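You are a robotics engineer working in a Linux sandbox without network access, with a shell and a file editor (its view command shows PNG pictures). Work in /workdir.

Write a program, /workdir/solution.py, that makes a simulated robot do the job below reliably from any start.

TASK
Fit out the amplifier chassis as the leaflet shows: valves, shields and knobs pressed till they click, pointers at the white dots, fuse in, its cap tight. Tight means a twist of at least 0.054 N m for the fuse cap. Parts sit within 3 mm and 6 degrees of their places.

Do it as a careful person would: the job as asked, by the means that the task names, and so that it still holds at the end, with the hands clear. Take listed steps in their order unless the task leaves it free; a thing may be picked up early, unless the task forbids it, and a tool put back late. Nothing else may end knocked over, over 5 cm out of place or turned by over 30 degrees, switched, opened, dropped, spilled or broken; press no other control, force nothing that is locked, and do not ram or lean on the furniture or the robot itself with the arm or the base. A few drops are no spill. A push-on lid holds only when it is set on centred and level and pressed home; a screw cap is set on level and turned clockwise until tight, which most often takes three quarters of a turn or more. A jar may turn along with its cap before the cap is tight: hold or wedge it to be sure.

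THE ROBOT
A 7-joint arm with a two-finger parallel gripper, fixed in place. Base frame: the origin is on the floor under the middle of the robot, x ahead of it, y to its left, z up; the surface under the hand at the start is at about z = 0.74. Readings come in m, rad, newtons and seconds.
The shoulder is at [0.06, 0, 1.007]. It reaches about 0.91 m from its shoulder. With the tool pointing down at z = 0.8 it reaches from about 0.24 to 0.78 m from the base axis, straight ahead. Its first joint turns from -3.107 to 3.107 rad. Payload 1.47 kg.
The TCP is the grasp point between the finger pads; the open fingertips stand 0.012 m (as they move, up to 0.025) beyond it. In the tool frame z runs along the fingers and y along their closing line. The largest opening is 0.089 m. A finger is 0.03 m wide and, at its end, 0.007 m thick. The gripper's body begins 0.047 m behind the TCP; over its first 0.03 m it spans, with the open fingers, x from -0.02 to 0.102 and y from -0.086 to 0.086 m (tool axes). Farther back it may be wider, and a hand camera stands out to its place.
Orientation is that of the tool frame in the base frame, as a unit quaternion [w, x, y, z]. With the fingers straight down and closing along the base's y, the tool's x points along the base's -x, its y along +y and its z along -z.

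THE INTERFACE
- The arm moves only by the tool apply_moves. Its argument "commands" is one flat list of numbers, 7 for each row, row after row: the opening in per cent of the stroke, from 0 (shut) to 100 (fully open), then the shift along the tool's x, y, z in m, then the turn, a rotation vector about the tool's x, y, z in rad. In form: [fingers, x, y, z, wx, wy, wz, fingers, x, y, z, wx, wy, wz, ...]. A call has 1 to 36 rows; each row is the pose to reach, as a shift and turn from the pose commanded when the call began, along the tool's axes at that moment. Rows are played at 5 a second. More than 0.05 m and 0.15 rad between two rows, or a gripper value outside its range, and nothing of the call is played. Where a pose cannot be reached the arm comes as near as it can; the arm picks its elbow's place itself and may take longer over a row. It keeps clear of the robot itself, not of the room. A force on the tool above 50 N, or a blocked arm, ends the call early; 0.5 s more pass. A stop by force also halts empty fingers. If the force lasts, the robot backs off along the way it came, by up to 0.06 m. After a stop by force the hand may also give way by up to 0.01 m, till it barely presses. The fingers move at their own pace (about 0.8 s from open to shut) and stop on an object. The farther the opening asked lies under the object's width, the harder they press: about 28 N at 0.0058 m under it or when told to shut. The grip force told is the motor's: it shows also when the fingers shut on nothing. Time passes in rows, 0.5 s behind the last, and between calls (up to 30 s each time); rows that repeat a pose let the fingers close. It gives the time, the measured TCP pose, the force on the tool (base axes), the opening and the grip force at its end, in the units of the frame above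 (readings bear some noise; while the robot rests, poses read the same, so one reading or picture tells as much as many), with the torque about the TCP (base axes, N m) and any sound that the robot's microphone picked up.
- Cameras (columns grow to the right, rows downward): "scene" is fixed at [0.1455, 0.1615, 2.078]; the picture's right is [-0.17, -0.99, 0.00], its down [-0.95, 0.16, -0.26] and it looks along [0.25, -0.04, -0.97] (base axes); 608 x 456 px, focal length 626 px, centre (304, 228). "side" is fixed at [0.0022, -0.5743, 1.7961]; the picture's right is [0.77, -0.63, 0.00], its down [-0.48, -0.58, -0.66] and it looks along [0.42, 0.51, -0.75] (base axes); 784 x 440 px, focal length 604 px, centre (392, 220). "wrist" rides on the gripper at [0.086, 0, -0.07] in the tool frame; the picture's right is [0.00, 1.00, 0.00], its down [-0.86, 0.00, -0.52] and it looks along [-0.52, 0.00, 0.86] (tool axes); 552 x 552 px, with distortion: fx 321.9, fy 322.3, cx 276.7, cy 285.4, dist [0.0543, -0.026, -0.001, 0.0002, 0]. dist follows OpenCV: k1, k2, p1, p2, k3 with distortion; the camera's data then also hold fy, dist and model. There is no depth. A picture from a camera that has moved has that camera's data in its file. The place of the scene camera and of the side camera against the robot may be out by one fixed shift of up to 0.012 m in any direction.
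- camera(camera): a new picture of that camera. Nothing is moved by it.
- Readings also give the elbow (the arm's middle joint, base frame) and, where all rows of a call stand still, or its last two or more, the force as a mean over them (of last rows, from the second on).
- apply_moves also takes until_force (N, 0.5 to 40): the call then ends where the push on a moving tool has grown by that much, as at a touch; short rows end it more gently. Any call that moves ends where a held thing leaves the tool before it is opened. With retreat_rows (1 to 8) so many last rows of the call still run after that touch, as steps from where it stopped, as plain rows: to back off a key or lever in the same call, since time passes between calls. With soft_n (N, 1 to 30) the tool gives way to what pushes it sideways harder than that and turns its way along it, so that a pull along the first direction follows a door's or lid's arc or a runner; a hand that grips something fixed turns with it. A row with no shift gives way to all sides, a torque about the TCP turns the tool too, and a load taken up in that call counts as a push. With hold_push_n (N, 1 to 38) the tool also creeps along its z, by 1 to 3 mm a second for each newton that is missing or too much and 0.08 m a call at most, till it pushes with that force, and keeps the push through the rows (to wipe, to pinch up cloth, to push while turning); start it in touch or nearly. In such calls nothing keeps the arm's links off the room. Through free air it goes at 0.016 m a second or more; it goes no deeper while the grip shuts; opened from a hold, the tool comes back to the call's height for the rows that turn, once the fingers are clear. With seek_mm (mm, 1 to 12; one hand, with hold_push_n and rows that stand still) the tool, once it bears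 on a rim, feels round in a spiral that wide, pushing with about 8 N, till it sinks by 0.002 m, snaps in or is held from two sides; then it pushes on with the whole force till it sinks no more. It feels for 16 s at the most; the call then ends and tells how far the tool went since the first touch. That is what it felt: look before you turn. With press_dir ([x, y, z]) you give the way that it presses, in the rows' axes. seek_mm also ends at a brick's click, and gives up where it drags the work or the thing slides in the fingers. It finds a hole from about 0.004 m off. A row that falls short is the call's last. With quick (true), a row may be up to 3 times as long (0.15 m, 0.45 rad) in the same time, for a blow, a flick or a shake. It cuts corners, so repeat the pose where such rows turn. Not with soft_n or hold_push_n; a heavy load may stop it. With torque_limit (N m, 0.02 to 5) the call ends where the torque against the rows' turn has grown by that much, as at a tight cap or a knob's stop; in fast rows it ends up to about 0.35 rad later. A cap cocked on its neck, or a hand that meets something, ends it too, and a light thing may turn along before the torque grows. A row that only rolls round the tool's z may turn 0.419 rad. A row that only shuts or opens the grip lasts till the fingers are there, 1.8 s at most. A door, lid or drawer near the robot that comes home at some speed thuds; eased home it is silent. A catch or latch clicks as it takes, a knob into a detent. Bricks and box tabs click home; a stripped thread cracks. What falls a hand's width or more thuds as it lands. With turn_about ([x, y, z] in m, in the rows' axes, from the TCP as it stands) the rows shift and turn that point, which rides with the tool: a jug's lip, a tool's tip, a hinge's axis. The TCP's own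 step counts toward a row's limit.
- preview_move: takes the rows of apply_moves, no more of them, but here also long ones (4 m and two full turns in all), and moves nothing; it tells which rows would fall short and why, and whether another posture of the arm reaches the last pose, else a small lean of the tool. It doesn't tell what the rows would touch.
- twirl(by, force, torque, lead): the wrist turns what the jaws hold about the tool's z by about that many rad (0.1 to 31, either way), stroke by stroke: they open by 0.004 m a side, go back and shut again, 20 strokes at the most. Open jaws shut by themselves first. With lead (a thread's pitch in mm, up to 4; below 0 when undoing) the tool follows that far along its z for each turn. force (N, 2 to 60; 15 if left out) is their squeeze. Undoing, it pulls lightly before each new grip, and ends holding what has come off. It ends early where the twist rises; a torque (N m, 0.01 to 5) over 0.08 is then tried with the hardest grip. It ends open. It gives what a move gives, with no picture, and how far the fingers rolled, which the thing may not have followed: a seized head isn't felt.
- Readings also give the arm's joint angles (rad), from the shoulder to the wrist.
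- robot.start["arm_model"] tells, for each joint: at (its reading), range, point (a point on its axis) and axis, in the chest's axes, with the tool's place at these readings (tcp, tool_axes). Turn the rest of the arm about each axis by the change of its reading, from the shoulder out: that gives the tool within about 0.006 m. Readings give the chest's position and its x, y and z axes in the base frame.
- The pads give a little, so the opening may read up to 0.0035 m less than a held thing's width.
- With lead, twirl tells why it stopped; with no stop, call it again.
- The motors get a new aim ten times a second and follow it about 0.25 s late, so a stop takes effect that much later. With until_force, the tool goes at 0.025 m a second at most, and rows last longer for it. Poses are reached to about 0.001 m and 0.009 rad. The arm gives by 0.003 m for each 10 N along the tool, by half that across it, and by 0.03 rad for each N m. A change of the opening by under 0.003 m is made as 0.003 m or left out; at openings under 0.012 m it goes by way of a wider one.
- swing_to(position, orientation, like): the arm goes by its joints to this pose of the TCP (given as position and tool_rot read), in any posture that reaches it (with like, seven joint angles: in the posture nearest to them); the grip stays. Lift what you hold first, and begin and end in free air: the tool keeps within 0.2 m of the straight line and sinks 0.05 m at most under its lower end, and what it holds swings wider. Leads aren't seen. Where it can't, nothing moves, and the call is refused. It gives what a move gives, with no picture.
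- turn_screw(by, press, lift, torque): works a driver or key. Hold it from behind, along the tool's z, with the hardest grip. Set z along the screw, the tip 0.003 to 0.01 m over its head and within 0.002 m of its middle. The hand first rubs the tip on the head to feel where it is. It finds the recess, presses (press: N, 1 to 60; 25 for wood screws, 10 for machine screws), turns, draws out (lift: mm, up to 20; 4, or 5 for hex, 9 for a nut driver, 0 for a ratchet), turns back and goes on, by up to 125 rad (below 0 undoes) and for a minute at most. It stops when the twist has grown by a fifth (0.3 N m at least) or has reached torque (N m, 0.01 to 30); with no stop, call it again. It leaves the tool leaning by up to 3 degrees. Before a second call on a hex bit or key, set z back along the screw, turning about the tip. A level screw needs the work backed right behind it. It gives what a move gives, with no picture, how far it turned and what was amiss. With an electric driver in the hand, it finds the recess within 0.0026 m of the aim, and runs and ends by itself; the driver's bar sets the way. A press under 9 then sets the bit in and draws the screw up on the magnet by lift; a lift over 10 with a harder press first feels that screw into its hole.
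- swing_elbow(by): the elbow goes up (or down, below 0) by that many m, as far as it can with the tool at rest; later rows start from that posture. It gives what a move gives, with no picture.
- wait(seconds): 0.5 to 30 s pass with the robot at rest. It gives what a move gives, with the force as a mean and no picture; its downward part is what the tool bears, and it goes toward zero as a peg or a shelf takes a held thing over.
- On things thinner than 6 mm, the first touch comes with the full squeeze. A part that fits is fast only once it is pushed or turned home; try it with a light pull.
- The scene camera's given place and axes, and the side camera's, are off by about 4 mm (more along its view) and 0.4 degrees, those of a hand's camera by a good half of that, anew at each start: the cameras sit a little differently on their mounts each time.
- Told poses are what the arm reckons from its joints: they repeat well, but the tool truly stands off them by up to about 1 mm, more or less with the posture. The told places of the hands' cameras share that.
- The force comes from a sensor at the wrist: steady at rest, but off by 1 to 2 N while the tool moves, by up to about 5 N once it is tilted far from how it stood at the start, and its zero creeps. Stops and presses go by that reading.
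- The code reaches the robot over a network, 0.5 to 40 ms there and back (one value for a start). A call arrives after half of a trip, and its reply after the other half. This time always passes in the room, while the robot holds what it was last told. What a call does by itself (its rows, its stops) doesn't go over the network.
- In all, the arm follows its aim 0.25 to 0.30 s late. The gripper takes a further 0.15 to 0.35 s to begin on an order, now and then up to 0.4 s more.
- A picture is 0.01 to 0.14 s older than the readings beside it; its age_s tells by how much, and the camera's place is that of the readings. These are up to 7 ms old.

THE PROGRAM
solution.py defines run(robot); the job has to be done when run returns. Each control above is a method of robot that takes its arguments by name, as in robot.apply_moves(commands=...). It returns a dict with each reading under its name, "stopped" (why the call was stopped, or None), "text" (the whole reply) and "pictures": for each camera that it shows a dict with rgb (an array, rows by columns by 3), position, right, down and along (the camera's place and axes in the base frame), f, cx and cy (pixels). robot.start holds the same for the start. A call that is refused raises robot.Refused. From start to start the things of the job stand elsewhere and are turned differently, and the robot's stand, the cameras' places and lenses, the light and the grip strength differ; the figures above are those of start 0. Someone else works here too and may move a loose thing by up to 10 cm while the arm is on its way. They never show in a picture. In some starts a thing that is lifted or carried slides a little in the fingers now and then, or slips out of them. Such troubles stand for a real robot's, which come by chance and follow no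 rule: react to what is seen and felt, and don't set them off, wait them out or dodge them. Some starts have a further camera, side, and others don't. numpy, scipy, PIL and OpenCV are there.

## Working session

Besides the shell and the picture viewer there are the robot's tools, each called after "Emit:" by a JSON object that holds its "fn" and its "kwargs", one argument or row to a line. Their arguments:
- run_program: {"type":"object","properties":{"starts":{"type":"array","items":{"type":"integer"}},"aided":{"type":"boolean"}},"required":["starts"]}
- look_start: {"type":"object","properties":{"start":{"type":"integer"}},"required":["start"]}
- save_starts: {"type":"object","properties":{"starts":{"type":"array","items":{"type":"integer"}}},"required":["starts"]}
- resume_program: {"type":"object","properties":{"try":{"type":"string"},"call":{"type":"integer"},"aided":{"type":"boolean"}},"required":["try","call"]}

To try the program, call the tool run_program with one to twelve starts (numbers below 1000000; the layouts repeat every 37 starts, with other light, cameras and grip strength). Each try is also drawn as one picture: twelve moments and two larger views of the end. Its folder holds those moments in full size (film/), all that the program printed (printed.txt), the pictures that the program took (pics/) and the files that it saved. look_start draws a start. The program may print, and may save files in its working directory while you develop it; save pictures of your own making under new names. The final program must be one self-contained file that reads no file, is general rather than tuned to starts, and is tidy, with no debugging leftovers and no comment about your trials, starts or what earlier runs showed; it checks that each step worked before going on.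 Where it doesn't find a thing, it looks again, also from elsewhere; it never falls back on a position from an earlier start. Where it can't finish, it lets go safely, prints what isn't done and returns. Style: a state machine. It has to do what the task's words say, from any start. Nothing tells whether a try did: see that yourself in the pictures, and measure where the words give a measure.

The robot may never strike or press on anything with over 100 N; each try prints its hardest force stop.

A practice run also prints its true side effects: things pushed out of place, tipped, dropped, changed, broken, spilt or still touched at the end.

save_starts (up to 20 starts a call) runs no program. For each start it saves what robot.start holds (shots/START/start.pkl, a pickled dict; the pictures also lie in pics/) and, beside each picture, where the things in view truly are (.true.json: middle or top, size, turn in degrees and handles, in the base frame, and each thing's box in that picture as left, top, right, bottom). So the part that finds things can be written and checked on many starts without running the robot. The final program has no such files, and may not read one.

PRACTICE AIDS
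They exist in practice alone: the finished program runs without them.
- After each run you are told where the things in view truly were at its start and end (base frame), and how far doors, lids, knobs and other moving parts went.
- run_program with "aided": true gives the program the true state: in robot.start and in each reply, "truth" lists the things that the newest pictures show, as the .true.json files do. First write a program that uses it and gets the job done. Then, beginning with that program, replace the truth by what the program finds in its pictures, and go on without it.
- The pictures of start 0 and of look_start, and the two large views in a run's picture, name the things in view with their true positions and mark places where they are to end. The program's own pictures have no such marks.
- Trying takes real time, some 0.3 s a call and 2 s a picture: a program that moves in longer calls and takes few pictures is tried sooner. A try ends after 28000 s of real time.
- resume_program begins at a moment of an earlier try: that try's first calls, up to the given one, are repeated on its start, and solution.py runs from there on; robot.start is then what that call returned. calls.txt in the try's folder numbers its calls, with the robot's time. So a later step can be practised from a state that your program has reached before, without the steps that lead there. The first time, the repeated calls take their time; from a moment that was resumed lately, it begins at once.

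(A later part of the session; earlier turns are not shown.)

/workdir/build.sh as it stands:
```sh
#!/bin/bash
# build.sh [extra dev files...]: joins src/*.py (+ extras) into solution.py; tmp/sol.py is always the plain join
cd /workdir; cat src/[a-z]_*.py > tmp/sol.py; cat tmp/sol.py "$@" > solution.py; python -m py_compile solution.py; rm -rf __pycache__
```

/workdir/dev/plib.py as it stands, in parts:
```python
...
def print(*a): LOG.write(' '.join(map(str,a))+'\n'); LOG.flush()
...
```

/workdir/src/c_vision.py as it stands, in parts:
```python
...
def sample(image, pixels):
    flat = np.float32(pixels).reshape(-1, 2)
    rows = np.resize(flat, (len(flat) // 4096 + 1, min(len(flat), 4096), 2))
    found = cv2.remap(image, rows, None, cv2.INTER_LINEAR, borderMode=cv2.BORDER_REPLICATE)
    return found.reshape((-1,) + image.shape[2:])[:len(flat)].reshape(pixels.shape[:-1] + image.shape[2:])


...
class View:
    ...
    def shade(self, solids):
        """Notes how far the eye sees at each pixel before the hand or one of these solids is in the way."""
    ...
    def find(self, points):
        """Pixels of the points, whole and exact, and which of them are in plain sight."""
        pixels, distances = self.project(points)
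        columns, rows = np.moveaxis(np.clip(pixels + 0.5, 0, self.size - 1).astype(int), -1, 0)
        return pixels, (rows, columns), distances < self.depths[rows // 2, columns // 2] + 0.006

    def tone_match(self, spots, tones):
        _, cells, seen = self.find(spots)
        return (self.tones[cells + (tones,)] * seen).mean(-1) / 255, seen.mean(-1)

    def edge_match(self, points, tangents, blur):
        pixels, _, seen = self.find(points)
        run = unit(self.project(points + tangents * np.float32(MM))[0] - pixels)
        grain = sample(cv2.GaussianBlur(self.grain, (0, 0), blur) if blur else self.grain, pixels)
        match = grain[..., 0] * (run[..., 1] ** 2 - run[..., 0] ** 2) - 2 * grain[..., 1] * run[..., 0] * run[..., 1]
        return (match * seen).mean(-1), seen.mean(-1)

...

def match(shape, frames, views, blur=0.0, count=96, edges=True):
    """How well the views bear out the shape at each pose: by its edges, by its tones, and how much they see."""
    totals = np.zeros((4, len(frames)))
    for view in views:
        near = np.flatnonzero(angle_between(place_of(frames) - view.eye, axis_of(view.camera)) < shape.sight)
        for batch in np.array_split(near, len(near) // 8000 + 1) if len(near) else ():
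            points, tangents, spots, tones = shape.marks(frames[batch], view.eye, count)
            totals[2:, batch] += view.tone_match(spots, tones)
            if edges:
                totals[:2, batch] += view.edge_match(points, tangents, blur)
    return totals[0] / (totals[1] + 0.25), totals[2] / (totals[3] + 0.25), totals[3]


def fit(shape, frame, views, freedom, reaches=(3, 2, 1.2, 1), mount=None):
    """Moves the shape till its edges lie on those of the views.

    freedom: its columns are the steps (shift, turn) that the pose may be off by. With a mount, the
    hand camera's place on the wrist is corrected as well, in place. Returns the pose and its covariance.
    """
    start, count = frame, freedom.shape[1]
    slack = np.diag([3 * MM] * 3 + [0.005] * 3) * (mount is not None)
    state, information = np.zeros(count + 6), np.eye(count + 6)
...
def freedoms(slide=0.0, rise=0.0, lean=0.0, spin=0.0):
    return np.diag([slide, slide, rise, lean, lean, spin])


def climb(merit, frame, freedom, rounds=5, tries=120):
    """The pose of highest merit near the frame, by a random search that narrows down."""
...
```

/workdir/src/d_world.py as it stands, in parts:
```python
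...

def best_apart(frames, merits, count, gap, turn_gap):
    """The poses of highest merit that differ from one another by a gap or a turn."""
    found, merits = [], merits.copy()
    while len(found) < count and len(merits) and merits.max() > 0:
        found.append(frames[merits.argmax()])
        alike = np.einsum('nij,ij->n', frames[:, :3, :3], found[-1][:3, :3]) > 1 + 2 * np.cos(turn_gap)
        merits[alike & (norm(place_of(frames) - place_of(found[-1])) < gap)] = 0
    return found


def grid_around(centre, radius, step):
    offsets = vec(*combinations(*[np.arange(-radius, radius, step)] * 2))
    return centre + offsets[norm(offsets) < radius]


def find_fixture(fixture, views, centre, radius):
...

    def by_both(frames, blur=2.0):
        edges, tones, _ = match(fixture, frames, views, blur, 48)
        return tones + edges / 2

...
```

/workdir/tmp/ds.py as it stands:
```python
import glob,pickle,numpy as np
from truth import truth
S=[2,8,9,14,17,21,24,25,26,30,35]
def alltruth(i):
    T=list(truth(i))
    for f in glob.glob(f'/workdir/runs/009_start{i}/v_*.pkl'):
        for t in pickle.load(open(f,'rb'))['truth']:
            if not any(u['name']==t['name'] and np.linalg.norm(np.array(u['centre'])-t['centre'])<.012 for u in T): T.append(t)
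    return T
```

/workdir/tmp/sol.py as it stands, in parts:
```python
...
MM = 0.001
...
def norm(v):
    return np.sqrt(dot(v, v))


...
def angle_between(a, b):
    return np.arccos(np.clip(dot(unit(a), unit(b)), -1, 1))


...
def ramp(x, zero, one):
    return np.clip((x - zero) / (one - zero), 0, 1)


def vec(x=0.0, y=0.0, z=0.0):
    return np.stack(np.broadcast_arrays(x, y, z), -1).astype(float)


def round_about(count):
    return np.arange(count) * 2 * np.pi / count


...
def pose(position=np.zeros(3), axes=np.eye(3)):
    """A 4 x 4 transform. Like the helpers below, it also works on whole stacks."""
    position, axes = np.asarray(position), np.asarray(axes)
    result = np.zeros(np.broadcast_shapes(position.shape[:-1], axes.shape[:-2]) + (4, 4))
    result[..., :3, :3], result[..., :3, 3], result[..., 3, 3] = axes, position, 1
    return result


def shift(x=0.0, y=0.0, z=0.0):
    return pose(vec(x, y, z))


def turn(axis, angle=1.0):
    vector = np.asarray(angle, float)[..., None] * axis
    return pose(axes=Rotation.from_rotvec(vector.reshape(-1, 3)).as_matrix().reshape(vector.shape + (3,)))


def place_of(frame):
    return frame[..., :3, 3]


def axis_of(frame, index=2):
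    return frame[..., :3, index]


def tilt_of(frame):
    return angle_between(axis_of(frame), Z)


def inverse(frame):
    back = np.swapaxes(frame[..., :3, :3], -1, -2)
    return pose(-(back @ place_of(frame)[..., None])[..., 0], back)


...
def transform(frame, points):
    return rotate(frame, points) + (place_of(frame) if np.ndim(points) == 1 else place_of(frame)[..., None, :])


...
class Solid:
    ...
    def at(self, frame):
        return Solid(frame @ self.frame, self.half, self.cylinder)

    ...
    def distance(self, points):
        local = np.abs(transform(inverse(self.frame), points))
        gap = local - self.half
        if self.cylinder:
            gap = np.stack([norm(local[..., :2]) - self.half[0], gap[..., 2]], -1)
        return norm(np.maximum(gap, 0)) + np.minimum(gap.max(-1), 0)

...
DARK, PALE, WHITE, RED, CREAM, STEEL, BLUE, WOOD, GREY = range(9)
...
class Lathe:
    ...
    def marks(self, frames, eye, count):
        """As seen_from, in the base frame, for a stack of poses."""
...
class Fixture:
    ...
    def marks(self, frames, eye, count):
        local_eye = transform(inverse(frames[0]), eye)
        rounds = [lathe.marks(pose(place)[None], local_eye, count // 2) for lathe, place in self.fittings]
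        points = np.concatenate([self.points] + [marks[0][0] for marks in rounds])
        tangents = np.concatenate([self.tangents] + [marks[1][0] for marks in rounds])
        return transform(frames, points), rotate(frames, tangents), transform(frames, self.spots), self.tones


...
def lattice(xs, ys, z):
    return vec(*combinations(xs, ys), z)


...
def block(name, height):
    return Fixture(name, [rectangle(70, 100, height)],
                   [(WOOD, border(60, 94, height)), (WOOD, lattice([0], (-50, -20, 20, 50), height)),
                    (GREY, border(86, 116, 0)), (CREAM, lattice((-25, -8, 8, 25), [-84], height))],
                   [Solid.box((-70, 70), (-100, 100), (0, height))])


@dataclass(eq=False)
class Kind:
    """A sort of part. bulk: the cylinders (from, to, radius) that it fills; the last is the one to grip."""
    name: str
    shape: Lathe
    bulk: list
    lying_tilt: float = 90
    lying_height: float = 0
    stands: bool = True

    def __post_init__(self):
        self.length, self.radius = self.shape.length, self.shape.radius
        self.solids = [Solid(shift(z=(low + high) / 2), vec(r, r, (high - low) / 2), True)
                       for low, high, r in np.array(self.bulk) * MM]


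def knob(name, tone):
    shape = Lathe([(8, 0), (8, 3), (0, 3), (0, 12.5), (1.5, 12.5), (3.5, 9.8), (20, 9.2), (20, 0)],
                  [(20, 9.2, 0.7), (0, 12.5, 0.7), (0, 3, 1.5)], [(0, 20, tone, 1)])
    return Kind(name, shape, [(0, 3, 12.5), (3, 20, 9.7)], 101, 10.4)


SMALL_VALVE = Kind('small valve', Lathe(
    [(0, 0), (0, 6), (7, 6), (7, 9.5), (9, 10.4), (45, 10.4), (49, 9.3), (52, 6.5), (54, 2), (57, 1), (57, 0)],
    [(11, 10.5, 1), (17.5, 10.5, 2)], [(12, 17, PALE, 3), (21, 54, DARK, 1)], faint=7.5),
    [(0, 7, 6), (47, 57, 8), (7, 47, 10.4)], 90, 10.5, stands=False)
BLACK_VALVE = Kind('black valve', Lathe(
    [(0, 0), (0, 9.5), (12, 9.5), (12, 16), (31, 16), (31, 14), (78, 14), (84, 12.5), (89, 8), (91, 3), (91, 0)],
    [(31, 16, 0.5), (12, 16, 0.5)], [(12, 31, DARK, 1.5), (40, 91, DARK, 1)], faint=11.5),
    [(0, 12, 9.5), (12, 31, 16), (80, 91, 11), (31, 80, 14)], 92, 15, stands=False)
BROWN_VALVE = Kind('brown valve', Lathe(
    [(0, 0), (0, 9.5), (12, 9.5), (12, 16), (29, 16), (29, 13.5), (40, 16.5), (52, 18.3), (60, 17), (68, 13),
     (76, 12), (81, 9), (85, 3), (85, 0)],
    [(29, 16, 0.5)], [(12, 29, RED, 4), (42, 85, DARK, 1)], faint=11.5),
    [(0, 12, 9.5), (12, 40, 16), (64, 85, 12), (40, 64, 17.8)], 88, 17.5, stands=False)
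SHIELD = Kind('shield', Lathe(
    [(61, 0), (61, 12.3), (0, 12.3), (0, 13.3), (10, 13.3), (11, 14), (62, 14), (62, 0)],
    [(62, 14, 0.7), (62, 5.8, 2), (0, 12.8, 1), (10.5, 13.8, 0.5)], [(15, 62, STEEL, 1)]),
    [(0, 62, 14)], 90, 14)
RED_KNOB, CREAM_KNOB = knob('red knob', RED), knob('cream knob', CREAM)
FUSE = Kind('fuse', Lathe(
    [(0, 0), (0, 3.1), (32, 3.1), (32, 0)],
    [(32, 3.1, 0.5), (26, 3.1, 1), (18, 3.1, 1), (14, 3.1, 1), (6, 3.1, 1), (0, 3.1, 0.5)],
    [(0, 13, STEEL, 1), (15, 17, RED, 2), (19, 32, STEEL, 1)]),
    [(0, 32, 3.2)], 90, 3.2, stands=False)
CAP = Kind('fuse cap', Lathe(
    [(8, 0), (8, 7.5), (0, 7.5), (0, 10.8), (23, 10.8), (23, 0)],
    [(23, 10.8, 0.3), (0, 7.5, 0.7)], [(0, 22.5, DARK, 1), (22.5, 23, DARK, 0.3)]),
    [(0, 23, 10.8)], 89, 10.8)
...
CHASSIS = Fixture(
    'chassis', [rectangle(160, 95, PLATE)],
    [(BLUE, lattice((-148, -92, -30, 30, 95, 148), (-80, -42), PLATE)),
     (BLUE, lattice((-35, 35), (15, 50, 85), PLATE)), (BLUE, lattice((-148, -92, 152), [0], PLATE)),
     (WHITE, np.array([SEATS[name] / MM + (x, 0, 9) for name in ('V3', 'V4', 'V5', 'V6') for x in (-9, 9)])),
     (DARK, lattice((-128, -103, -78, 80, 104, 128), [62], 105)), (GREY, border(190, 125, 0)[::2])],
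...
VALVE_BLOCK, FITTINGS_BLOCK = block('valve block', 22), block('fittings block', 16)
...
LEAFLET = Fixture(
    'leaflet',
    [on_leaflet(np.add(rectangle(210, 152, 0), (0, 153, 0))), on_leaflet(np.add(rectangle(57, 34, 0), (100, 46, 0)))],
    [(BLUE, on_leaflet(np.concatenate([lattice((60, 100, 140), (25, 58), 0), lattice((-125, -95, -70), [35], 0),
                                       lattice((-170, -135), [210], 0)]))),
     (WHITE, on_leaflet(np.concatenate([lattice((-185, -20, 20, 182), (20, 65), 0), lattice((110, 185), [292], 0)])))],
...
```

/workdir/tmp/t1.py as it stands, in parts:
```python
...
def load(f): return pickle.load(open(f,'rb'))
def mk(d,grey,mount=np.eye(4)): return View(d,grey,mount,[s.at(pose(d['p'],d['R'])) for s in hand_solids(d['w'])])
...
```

```bash
cd /workdir/src && python - <<'E'
s=open('c_vision.py').read()
s=s.replace("return (self.tones[cells + (tones,)] * seen).mean(-1) / 255, seen.mean(-1)","return self.tones[cells + (tones,)] * seen / np.float32(255), seen")
s=s.replace("""        grain = sample(cv2.GaussianBlur(self.grain, (0, 0), blur) if blur else self.grain, pixels)
""","""        width = min(blur * self.focal[0] / np.median(norm(points[:, 0] - self.eye)), 6)
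        grain = sample(cv2.GaussianBlur(self.grain, (0, 0), width) if blur else self.grain, pixels)
""")
a=s.index('def match(');b=s.index('def fit(')
s=s[:a]+'''def match(shape, frames, views, blur=0.0, count=96, edges=True):
    """How well the views bear out the shape at each pose: by its edges, and by its tones."""
    along = np.zeros((2, len(frames)))
    within = np.zeros((2, len(frames), shape.marks(frames[:1], Z, count)[2].shape[1]), np.float32)
    for view in views:
        near = np.flatnonzero(angle_between(place_of(frames) - view.eye, axis_of(view.camera)) < shape.sight)
        for batch in np.array_split(near, len(near) // 8000 + 1) if len(near) else ():
            points, tangents, spots, tones = shape.marks(frames[batch], view.eye, count)
            within[:, batch] += view.tone_match(spots, tones)
            if edges:
                along[:, batch] += view.edge_match(points, tangents, blur)
    return along[0] / np.maximum(along[1], 0.8), (within[0] / np.maximum(within[1], 1)).mean(-1)


'''+s[b:]
open('c_vision.py','w').write(s)
s=open('d_world.py').read()
s=s.replace("""    def by_both(frames, blur=2.0):
        edges, tones, _ = match(fixture, frames, views, blur, 48)""","""    def by_both(frames):
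        edges, tones = match(fixture, frames, views, 0.003, 48)""")
s+='''@dataclass(eq=False)
class Part:
    kind: Kind
    frame: np.ndarray
    merit: float = 0.0
    seat: str = None

    @property
    def middle(self):
        return transform(self.frame, Z * self.kind.length / 2)

    @property
    def solids(self):
        return [solid.at(self.frame) for solid in self.kind.solids]

    def overlaps(self, other):
        spine = transform(self.frame, vec(z=np.linspace(0.1, 0.9, 9) * self.kind.length))
        return min(solid.distance(spine).min() for solid in other.solids) < 2 * MM


def likeness(kind, frames, views, blur=0.0, count=96):
    edges, tones = match(kind.shape, frames, views, blur, count)
    return edges * ramp(tones, 0.0, 0.8)


def lying(kind, places, headings, slope=0.0):
    """Poses of a part on its side, its middle over each place and its top toward each heading."""
    return (pose(places + Z * kind.lying_height * MM)[:, None] @ turn(Z, headings)
            @ turn(Y, np.radians(kind.lying_tilt) + slope) @ shift(z=-kind.length / 2)).reshape(-1, 4, 4)


def end_for_end(kind, frame):
    return frame @ shift(z=kind.length) @ turn(X, np.pi)


def about_middle(kind, frame, freedom):
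    """The same freedoms, but turning the part about its middle and not its foot."""
    return np.vstack([freedom[:3] + np.cross(axis_of(frame) * kind.length / 2, freedom[3:].T).T, freedom[3:]])


class World:
    """What is known of the table and all that stands on it."""

    def __init__(self):
        self.fixtures, self.parts, self.bare = {}, [], np.zeros((0, 3))

    @property
    def table(self):
        return self.fixtures[CHASSIS][2, 3] if self.fixtures else TABLE

    def furniture(self):
        return [solid.at(frame) for fixture, frame in self.fixtures.items() for solid in fixture.solids]

    def solids(self, without=None):
        return self.furniture() + [solid for part in self.parts if part is not without for solid in part.solids]

    def gap(self, fixture, places):
        """How far the places lie outside a block's or the chassis's outline, seen from above."""
        if fixture not in self.fixtures:
            return np.ones(places.shape[:-1])
        local = np.abs(transform(inverse(self.fixtures[fixture]), places))
        return (local - fixture.solids[0].half)[..., :2].max(-1)

    def ground(self, places):
        """The places moved up or down on to what would bear a thing there."""
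        rise = sum((self.gap(fixture, places) < 0) * 2 * fixture.solids[0].half[2]
                   for fixture in (CHASSIS, VALVE_BLOCK, FITTINGS_BLOCK))
        return vec(places[..., 0], places[..., 1], self.table + rise)

    def holes(self, kind):
        """Poses of this kind of part when it stands in a hole of its block."""
        if kind is FUSE and FITTINGS_BLOCK in self.fixtures:
            places = lattice(np.arange(-60, 61, 1.5), np.arange(-90, 91, 1.5), 5)
            return self.fixtures[FITTINGS_BLOCK] @ pose(places * MM)
        if kind in (SMALL_VALVE, BLACK_VALVE, BROWN_VALVE) and VALVE_BLOCK in self.fixtures:
            places = lattice((-35, 35), (-65, 0, 65), 22 - kind.bulk[0][1])
            return self.fixtures[VALVE_BLOCK] @ pose(places * MM)
        return np.zeros((0, 4, 4))

    def busy_places(self, views, centre, radius):
        """Places on the table where the views agree that something may be. Notes the bare ones, too."""
        places = self.ground(grid_around(centre, radius, 0.004))
        seen, busy, grey = np.zeros((3, len(places)))
        for view in views:
            _, cells, shown = view.find(places + Z * 0.008)
            lively = cv2.dilate(cv2.blur(view.contrast, (3, 3)), np.ones((13, 13))) > 0.05
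            seen += shown
            busy += shown & (lively[cells] | (view.tones[cells + (DARK,)] > 200))
            grey += shown & ~lively[cells] & (view.tones[cells + (GREY,)] > 200)
        bare = places[(seen > 1) & (grey == seen) & (busy == 0) & (places[:, 2] < self.table + MM)]
        self.bare = np.concatenate([self.bare[norm((self.bare - centre)[:, :2]) > radius], bare])
        return places[(seen > 0) & (busy > 0.7 * seen)]

    def candidates(self, kind, places, views, count):
        """The likeliest poses of a kind of part at these places, however it may rest."""
        edge = np.minimum(self.gap(VALVE_BLOCK, places), self.gap(FITTINGS_BLOCK, places))
        beside = places[(edge > 0) & (edge < kind.length / 2)] + Z * 0.009
        frames = [self.holes(kind), pose(places), lying(kind, places, round_about(32 if kind.length > 0.03 else 16))]
        if kind.stands:
            frames.append(end_for_end(kind, pose(places)))
        if kind.length > 0.05:
            frames += [lying(kind, beside, round_about(24), slope) for slope in (-0.33, 0.33)]
        frames = np.concatenate(frames)
        frames = frames[np.argsort(-match(kind.shape, frames, views, count=12, edges=False)[1])]
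        frames = frames[:len(frames) // (2 if kind is SHIELD else 12) + 1]
        merits = likeness(kind, frames, views, 0.0015, 32)
        return [self.settle(kind, frame, views) for frame in best_apart(frames, merits, count, 0.012, 0.8)]

    def settle(self, kind, frame, views):
        """The part as it fits the views best near this pose."""
        slope = abs(tilt_of(frame) - np.radians(kind.lying_tilt))
        if slope > 1:
            freedom = freedoms(0.002)
        else:
            freedom = freedoms(0.002, 0.003, 0.08, 0.1) if slope > 0.1 else freedoms(0.002, spin=0.1)
        frame = climb(lambda frames: likeness(kind, frames, views, count=48), frame,
                      about_middle(kind, frame, freedom), 4, 60)
        return Part(kind, frame, likeness(kind, frame[None], views)[0])


'''
s=s.replace("def best_apart","TABLE = 0.74\n\n\ndef best_apart",1)
open('d_world.py','w').write(s)
E
cd .. && ./build.sh && cd tmp && python t1.py | grep -o "valve block.*" && cat > t2.py <<'E'
from t1 import *
KN={SMALL_VALVE:'small valve',BLACK_VALVE:'black output valve',BROWN_VALVE:'brown rectifier valve',SHIELD:'valve shield',RED_KNOB:'red knob',CREAM_KNOB:'cream knob',FUSE:'amplifier fuse',CAP:'fuse cap'}
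FX={'chassis':CHASSIS,'valve block':VALVE_BLOCK,'fittings block':FITTINGS_BLOCK,'leaflet':LEAFLET}
FIX=load('fix.pkl')
def world(i):
    grey,mount,F=FIX[i];w=World();w.fixtures={FX[n]:f for n,f in F.items()}
    for f in w.fixtures.values(): f[2,3]=w.table
    return w,grey,mount
if __name__=='__main__':
  out={}
  for i in map(int,sys.argv[1:]):
    T=alltruth(i);w,grey,mount=world(i)
    V=[mk(load(f'../runs/009_start{i}/v_s{k}.pkl'),grey,mount).shade(w.furniture()) for k in range(7)]
    t0=time.time();P=w.busy_places(V,place_of(w.fixtures[CHASSIS]),.6);n0=len(P)
    P=P[(np.minimum(w.gap(VALVE_BLOCK,P),w.gap(FITTINGS_BLOCK,P))<.12)&(w.gap(CHASSIS,P)>0)]
    print(i,n0,len(P));out[i]=[]
    for kind,n in KN.items():
        C=sorted(w.candidates(kind,P,V,10),key=lambda p:-p.merit);s='';keep=[]
        for p in C:
            if any(p.overlaps(q) for q in keep): continue
            keep.append(p)
            t=min(T,key=lambda t:norm(p.middle-t['centre']));d=norm(p.middle-t['centre'])*1000
            e,tn=match(kind.shape,p.frame[None],V);ok=t['name']==n and d<6
            if ok: out[i].append((n,p.frame))
            if ok or len(keep)<=sum(t['name']==n for t in T)+1: s+=f" {'*' if ok else t['name'][:5] if d<30 else '-'}{p.merit:.2f}({e[0]:.2f},{tn[0]:.2f}"+(f",{d:.0f}mm,t{np.degrees(tilt_of(p.frame)):.0f}/{t['tilt']})" if ok else ')')
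        print('  ',kind.name[:6],s)
    print('   %.1fs'%(time.time()-t0));pickle.dump(out[i],open(f'det{i}.pkl','wb'))
E
export OMP_NUM_THREADS=1; (python t2.py 2 14 > o1 & python t2.py 21 25 > o2; wait); cat o1 o2
```

```text
valve block [-0.94  1.23 -0.68 -0.22] 0.79 fittings block [ 0.89  1.02 -0.45  0.16] 0.93 leaflet [ 0.26  2.15 -0.94  0.54] 0.83 8.0s
valve block [-0.34  0.16  0.17 -0.39] 0.76 fittings block [ 0.25  0.43 -0.12  0.39] 0.85 leaflet [ 0.95  9.04  0.84 -1.46] 0.85 7.6s
valve block [-0.57  0.36 -0.59 -0.02] 0.81 fittings block [ 0.51  0.51 -0.7  -0.26] 0.89 leaflet [-3.53  6.82  0.47  0.36] 0.81 7.0s
valve block [ 0.17 -1.03 -0.33 -0.09] 0.82 fittings block [-0.15 -0.68 -0.69  0.33] 0.90 leaflet [-6.82  6.45  0.6  -0.06] 0.94 7.4s
valve block [-0.62 -0.25 -0.91  0.19] 0.84 fittings block [-0.44 -0.05 -0.64  0.39] 0.94 leaflet [-1.44  6.17  0.11 -0.61] 0.87 7.1s
valve block [ 0.15  0.22 -0.68  0.11] 0.80 fittings block [-0.83 -0.09 -1.65  0.05] 0.87 leaflet [ 0.58  1.   -0.52  0.94] 0.92 7.5s
valve block [-0.77 -1.07 -1.33  0.16] 0.81 fittings block [-1.56  0.09 -1.15  0.2 ] 0.89 leaflet [-5.45  8.44 -0.28 -0.4 ] 0.97 7.3s
valve block [-0.08 -0.87 -0.94 -0.24] 0.78 fittings block [ 0.31  0.5  -1.17 -0.16] 0.91 leaflet [ 8.36 -4.8   0.36  0.28] 0.86 7.2s
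valve block [ 0.02  0.29 -0.83 -0.37] 0.77 fittings block [-0.35  0.35 -1.03  0.08] 0.88 leaflet [-117.78  -73.19    0.4  -176.42] 0.72 7.1s
valve block [ 0.18 -0.73 -1.79 -0.44] 0.75 fittings block [-0.25 -0.14 -1.61 -0.1 ] 0.88 leaflet [ 7.41 -7.28 -0.49  0.45] 0.86 7.4s
valve block [-2.5   0.55 -2.91  0.64] 0.81 fittings block [-1.23  2.62 -3.56 -0.08] 0.88 leaflet [ 7.53 15.35 -2.82 -0.3 ] 0.84 7.3s
2 13890 6164
   small   *0.61(0.67,0.73,2mm,t0/0) *0.56(0.66,0.68,2mm,t0/0) *0.55(0.65,0.68,2mm,t0/0) fuse 0.35(0.43,0.65)
   black   *0.67(0.75,0.72,2mm,t0/0) *0.47(0.54,0.71,3mm,t92/92) brown0.47(0.58,0.65)
   brown   *0.31(0.71,0.35,2mm,t0/0) black0.17(0.48,0.28)
   shield  *0.44(0.44,0.99,4mm,t90/90) *0.40(0.40,1.00,4mm,t103/73) -0.36(0.36,0.94)
   red kn  *0.65(0.65,1.00,2mm,t0/0)
   cream   *0.56(0.56,0.97,2mm,t0/0) -0.29(0.35,0.67)
   fuse  valve0.31(0.31,0.95) valve0.27(0.27,0.97)
   fuse c  *0.79(0.79,0.94,1mm,t89/89) black0.39(0.39,0.79)
   29.3s
14 16383 6003
   small   *0.57(0.57,0.85,2mm,t90/90) *0.52(0.54,0.77,1mm,t90/90) *0.49(0.56,0.69,0mm,t0/0) fuse 0.40(0.46,0.69)
   black   *0.79(0.81,0.78,2mm,t0/0) *0.79(0.79,0.81,2mm,t0/0) brown0.48(0.57,0.67)
   brown   *0.35(0.72,0.39,1mm,t0/0) black0.23(0.52,0.35)
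   shield  *0.48(0.48,1.00,1mm,t90/90) -0.28(0.36,0.60) -0.27(0.29,0.74)
   red kn  *0.58(0.58,0.95,1mm,t0/0) red k0.20(0.29,0.57)
   cream   *0.48(0.48,0.95,1mm,t0/0) ampli0.38(0.39,0.77)
   fuse  -0.39(0.39,0.90) valve0.33(0.33,0.80)
   fuse c  *0.90(0.90,0.88,1mm,t180/180) small0.42(0.42,0.81)
   18.7s
21 17069 5489
   small   *0.51(0.53,0.78,3mm,t74/90) *0.46(0.50,0.74,1mm,t0/0) *0.45(0.53,0.68,2mm,t0/0) black0.40(0.47,0.69)
   black   *0.81(0.81,0.80,0mm,t0/0) *0.80(0.80,0.86,1mm,t0/0) brown0.54(0.58,0.75)
   brown   *0.37(0.75,0.40,0mm,t0/0) black0.25(0.54,0.38)
   shield  *0.56(0.58,0.77,1mm,t0/0) -0.42(0.42,0.91) *0.39(0.39,0.96,1mm,t90/90)
   red kn  *0.60(0.60,0.99,1mm,t0/0)
   cream   *0.78(0.78,0.90,1mm,t180/180) ampli0.32(0.33,0.79)
   fuse  -0.32(0.32,0.81) -0.25(0.25,0.80)
   fuse c  *0.71(0.71,0.82,0mm,t0/0) small0.41(0.44,0.75)
   27.4s
25 15963 5997
   small   *0.67(0.67,0.86,1mm,t90/90) *0.59(0.62,0.76,1mm,t0/0) *0.53(0.55,0.78,1mm,t0/0) fuse 0.39(0.42,0.74)
   black   *0.83(0.83,0.86,1mm,t0/0) brown0.58(0.59,0.79) *0.50(0.56,0.71,1mm,t92/92)
   brown   *0.43(0.72,0.47,1mm,t0/0) black0.21(0.44,0.38)
   shield  *0.54(0.58,0.75,1mm,t180/0) *0.50(0.50,0.80,1mm,t0/0) fuse 0.38(0.38,0.84)
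   red kn  *0.63(0.63,0.98,1mm,t0/0)
   cream   *0.60(0.60,0.84,1mm,t101/101) -0.22(0.27,0.66)
   fuse  -0.34(0.34,0.82) -0.32(0.32,0.81)
   fuse c  *0.79(0.79,0.97,1mm,t89/88) black0.55(0.55,0.92)
   18.7s
```

```bash
cd /workdir && grep -h -o "heard: [a-z ,]*" -r runs/*/log.txt | sort | uniq -c; sed -n 1,40p runs/007_start11/log.txt | cut -c1-250; grep -h -o "\['.*" runs/00[678]_start11/log.txt | sed 's/[0-9.-]\+/N/g' | sort | uniq -c | sort -rn | cut -c1-420 | head
```

```text
      7 heard: snap
zero [array([430. , 200.2, 970.1]), array([429.9, 200.1, 970.1]), array([429.9, 200.2, 970.1]), array([429.9, 200.1, 970.1]), array([429.9, 200.2, 970.1])]
zero3 [array([429.9, 200.1, 970.1]), array([429.9, 200.1, 970.1]), array([429.9, 200.1, 970.1])]
tiny [array([429.9, 200.2, 970.1]), array([429.9, 200.2, 970.1]), array([429.7, 200.4, 969.1]), array([429.7, 200.4, 969.2]), array([429.7, 200.4, 969.2])]
5mm [array([429.6, 200.2, 963.7]), array([430.4, 200.3, 968.6]), array([430.1, 200.3, 963.3]), array([429.9, 200.4, 969.2]), array([429.7, 199.9, 963.5]), array([429.8, 200.3, 969.2])]
5mmuf [array([429.6, 200.1, 963.5]), array([429.3, 200.1, 968.5]), array([429.4, 199.8, 963.2]), array([430.3, 200.3, 969. ]), array([429.8, 200.3, 963.3]), array([430.1, 200. , 968.3])]
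grip [array([430.1, 200. , 968.3]), array([430.1, 200.1, 968.3]), array([430.1, 200. , 968.3]), array([430.1, 200.1, 968.3])]
== small valve
at t32 p [0.429  0.245  0.8049] f [ 0.  -0.1  0.1] tq [0.01 0.   0.01] w 0.04 gf 0.1 []
grip t33 p [0.4287 0.2452 0.8051] f [ 0.2 -0.4 -0.1] tq [0.05 0.02 0.01] w 0.0208 gf 21.8 []
pre t37 p [0.4798 0.1223 0.8706] f [ 0.3 -0.2 -0.2] tq [0.01 0.05 0.  ] w 0.0208 gf 22.1 []
touch t39 p [0.4799 0.1225 0.8525] f [ 0.2 -0.1  1. ] tq [ 0.    0.02 -0.01] w 0.0208 gf 21.7 ['stopped in row 7: the force on the tool changed by as much as was aske']
   truth small valve [0.48, 0.122, 0.832] -90.0 0 [0.803, 0.861]
open t40 p [0.4799 0.1225 0.8524] f [0.1 0.1 0.2] tq [-0.02  0.01  0.  ] w 0.03 gf 0.0 []
   truth small valve [0.48, 0.122, 0.833] -90.0 1 [0.804, 0.862]
shut t43 p [0.4797 0.1223 0.8976] f [ 0.5 -0.1  0.1] tq [0.01 0.07 0.  ] w 0.0 gf 22.3 []
touch t44 p [0.4799 0.1226 0.8843] f [ 0.4 -0.1  1.1] tq [0.   0.07 0.01] w 0.0 gf 22.1 ['stopped in row 6: the force on the tool changed by as much as was aske']
   truth small valve [0.48, 0.122, 0.832] -90.0 1 [0.803, 0.861]
[-0.2058 -0.0683 -0.5758]
push t46 p [0.4786 0.1219 0.8828] f [ 0.3 -0.2  6.3] tq [0.01 0.05 0.  ] w 0.0 gf 22.9 []
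push t47 p [0.4782 0.1217 0.8804] f [ 0.3 -0.3 12. ] tq [0.   0.03 0.  ] w 0.0 gf 22.2 []
push t48 p [0.4778 0.1224 0.8776] f [ 1.7  0.5 13.6] tq [0.   0.04 0.  ] w 0.0 gf 21.9 ['heard: snap']
push t49 p [0.478  0.1226 0.8774] f [ 2.9  0.6 20.4] tq [-0.04 -0.02  0.  ] w 0.0 gf 22.2 []
   truth small valve [0.479, 0.122, 0.825] -90.0 0 [0.796, 0.854]
back t51 p [0.4783 0.123  0.8799] f [ 0.4 -0.2  0.2] tq [ 0.02  0.04 -0.01] w 0.0 gf 23.0 []
   truth small valve [0.479, 0.122, 0.825] -90.0 1 [0.796, 0.854]
== valve shield
at t56 p [ 0.5443 -0.3154  0.8096] f [0.4 0.1 0.1] tq [-0.01  0.05  0.  ] w 0.0464 gf 0.1 []
grip t59 p [ 0.5444 -0.3153  0.8097] f [0.4 0.  0. ] tq [0.   0.06 0.  ] w 0.0281 gf 27.0 []
pre t64 p [0.4796 0.1208 0.9185] f [0.3 0.  0.1] tq [0.   0.03 0.  ] w 0.0281 gf 27.2 []
touch t68 p [0.4788 0.1219 0.8564] f [ 0.2 -0.2  0.1] tq [0.02 0.02 0.  ] w 0.0281 gf 27.0 ['stopped in row 17: the force on the tool changed by as much as was ask']
   truth valve shield [0.48, 0.123, 0.834] -81.0 2 [0.802, 0.866]
open t69 p [0.4789 0.122  0.8565] f [ 0.1 -0.1  0.2] tq [0.01 0.01 0.  ] w 0.036 gf 0.1 []
   truth valve shield [0.479, 0.122, 0.828] -76.0 0 [0.796, 0.859]
shut t72 p [0.4789 0.122  0.9023] f [ 0.4 -0.1  0. ] tq [ 0.01  0.07 -0.01] w 0.0 gf 22.8 []
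touch t74 p [0.4801 0.1221 0.883 ] f [ 0.1 -0.2  0.8] tq [ 0.03  0.01 -0.01] w 0.0 gf 22.1 ['stopped in row 7: the force on the tool changed by as much as was aske']
   truth valve shield [0.479, 0.122, 0.828] -76.0 0 [0.796, 0.859]
[-0.2084 -0.0672 -0.5793]
push t75 p [0.4799 0.122  0.8827] f [ 0.1 -0.1  8.2] tq [-0.02  0.04 -0.01] w 0.0 gf 22.4 []
push t76 p [0.4798 0.1218 0.8825] f [-0.1 -0.5 15.9] tq [-0.02  0.06  0.  ] w 0.0 gf 22.3 []
push t77 p [0.4793 0.1218 0.8812] f [ 0.  -1.7 22.1] tq [-0.12  0.12  0.  ] w 0.0 gf 22.1 ['heard: snap']
      7 ['stopped in row N: the force on the tool changed by as much as was aske']
      4 ['heard: snap']
      3 ['heard: snap'] None
      1 ['stopped in row N: the force on the tool changed by as much as was ask']
      1 ['fingers rolled: N', 'strokes: N'] None
      1 ['fingers rolled: N', 'strokes: N', 'stopped: the twist at the wrist rose to the torque asked for'] the twist at the wrist rose to the torque asked for
```

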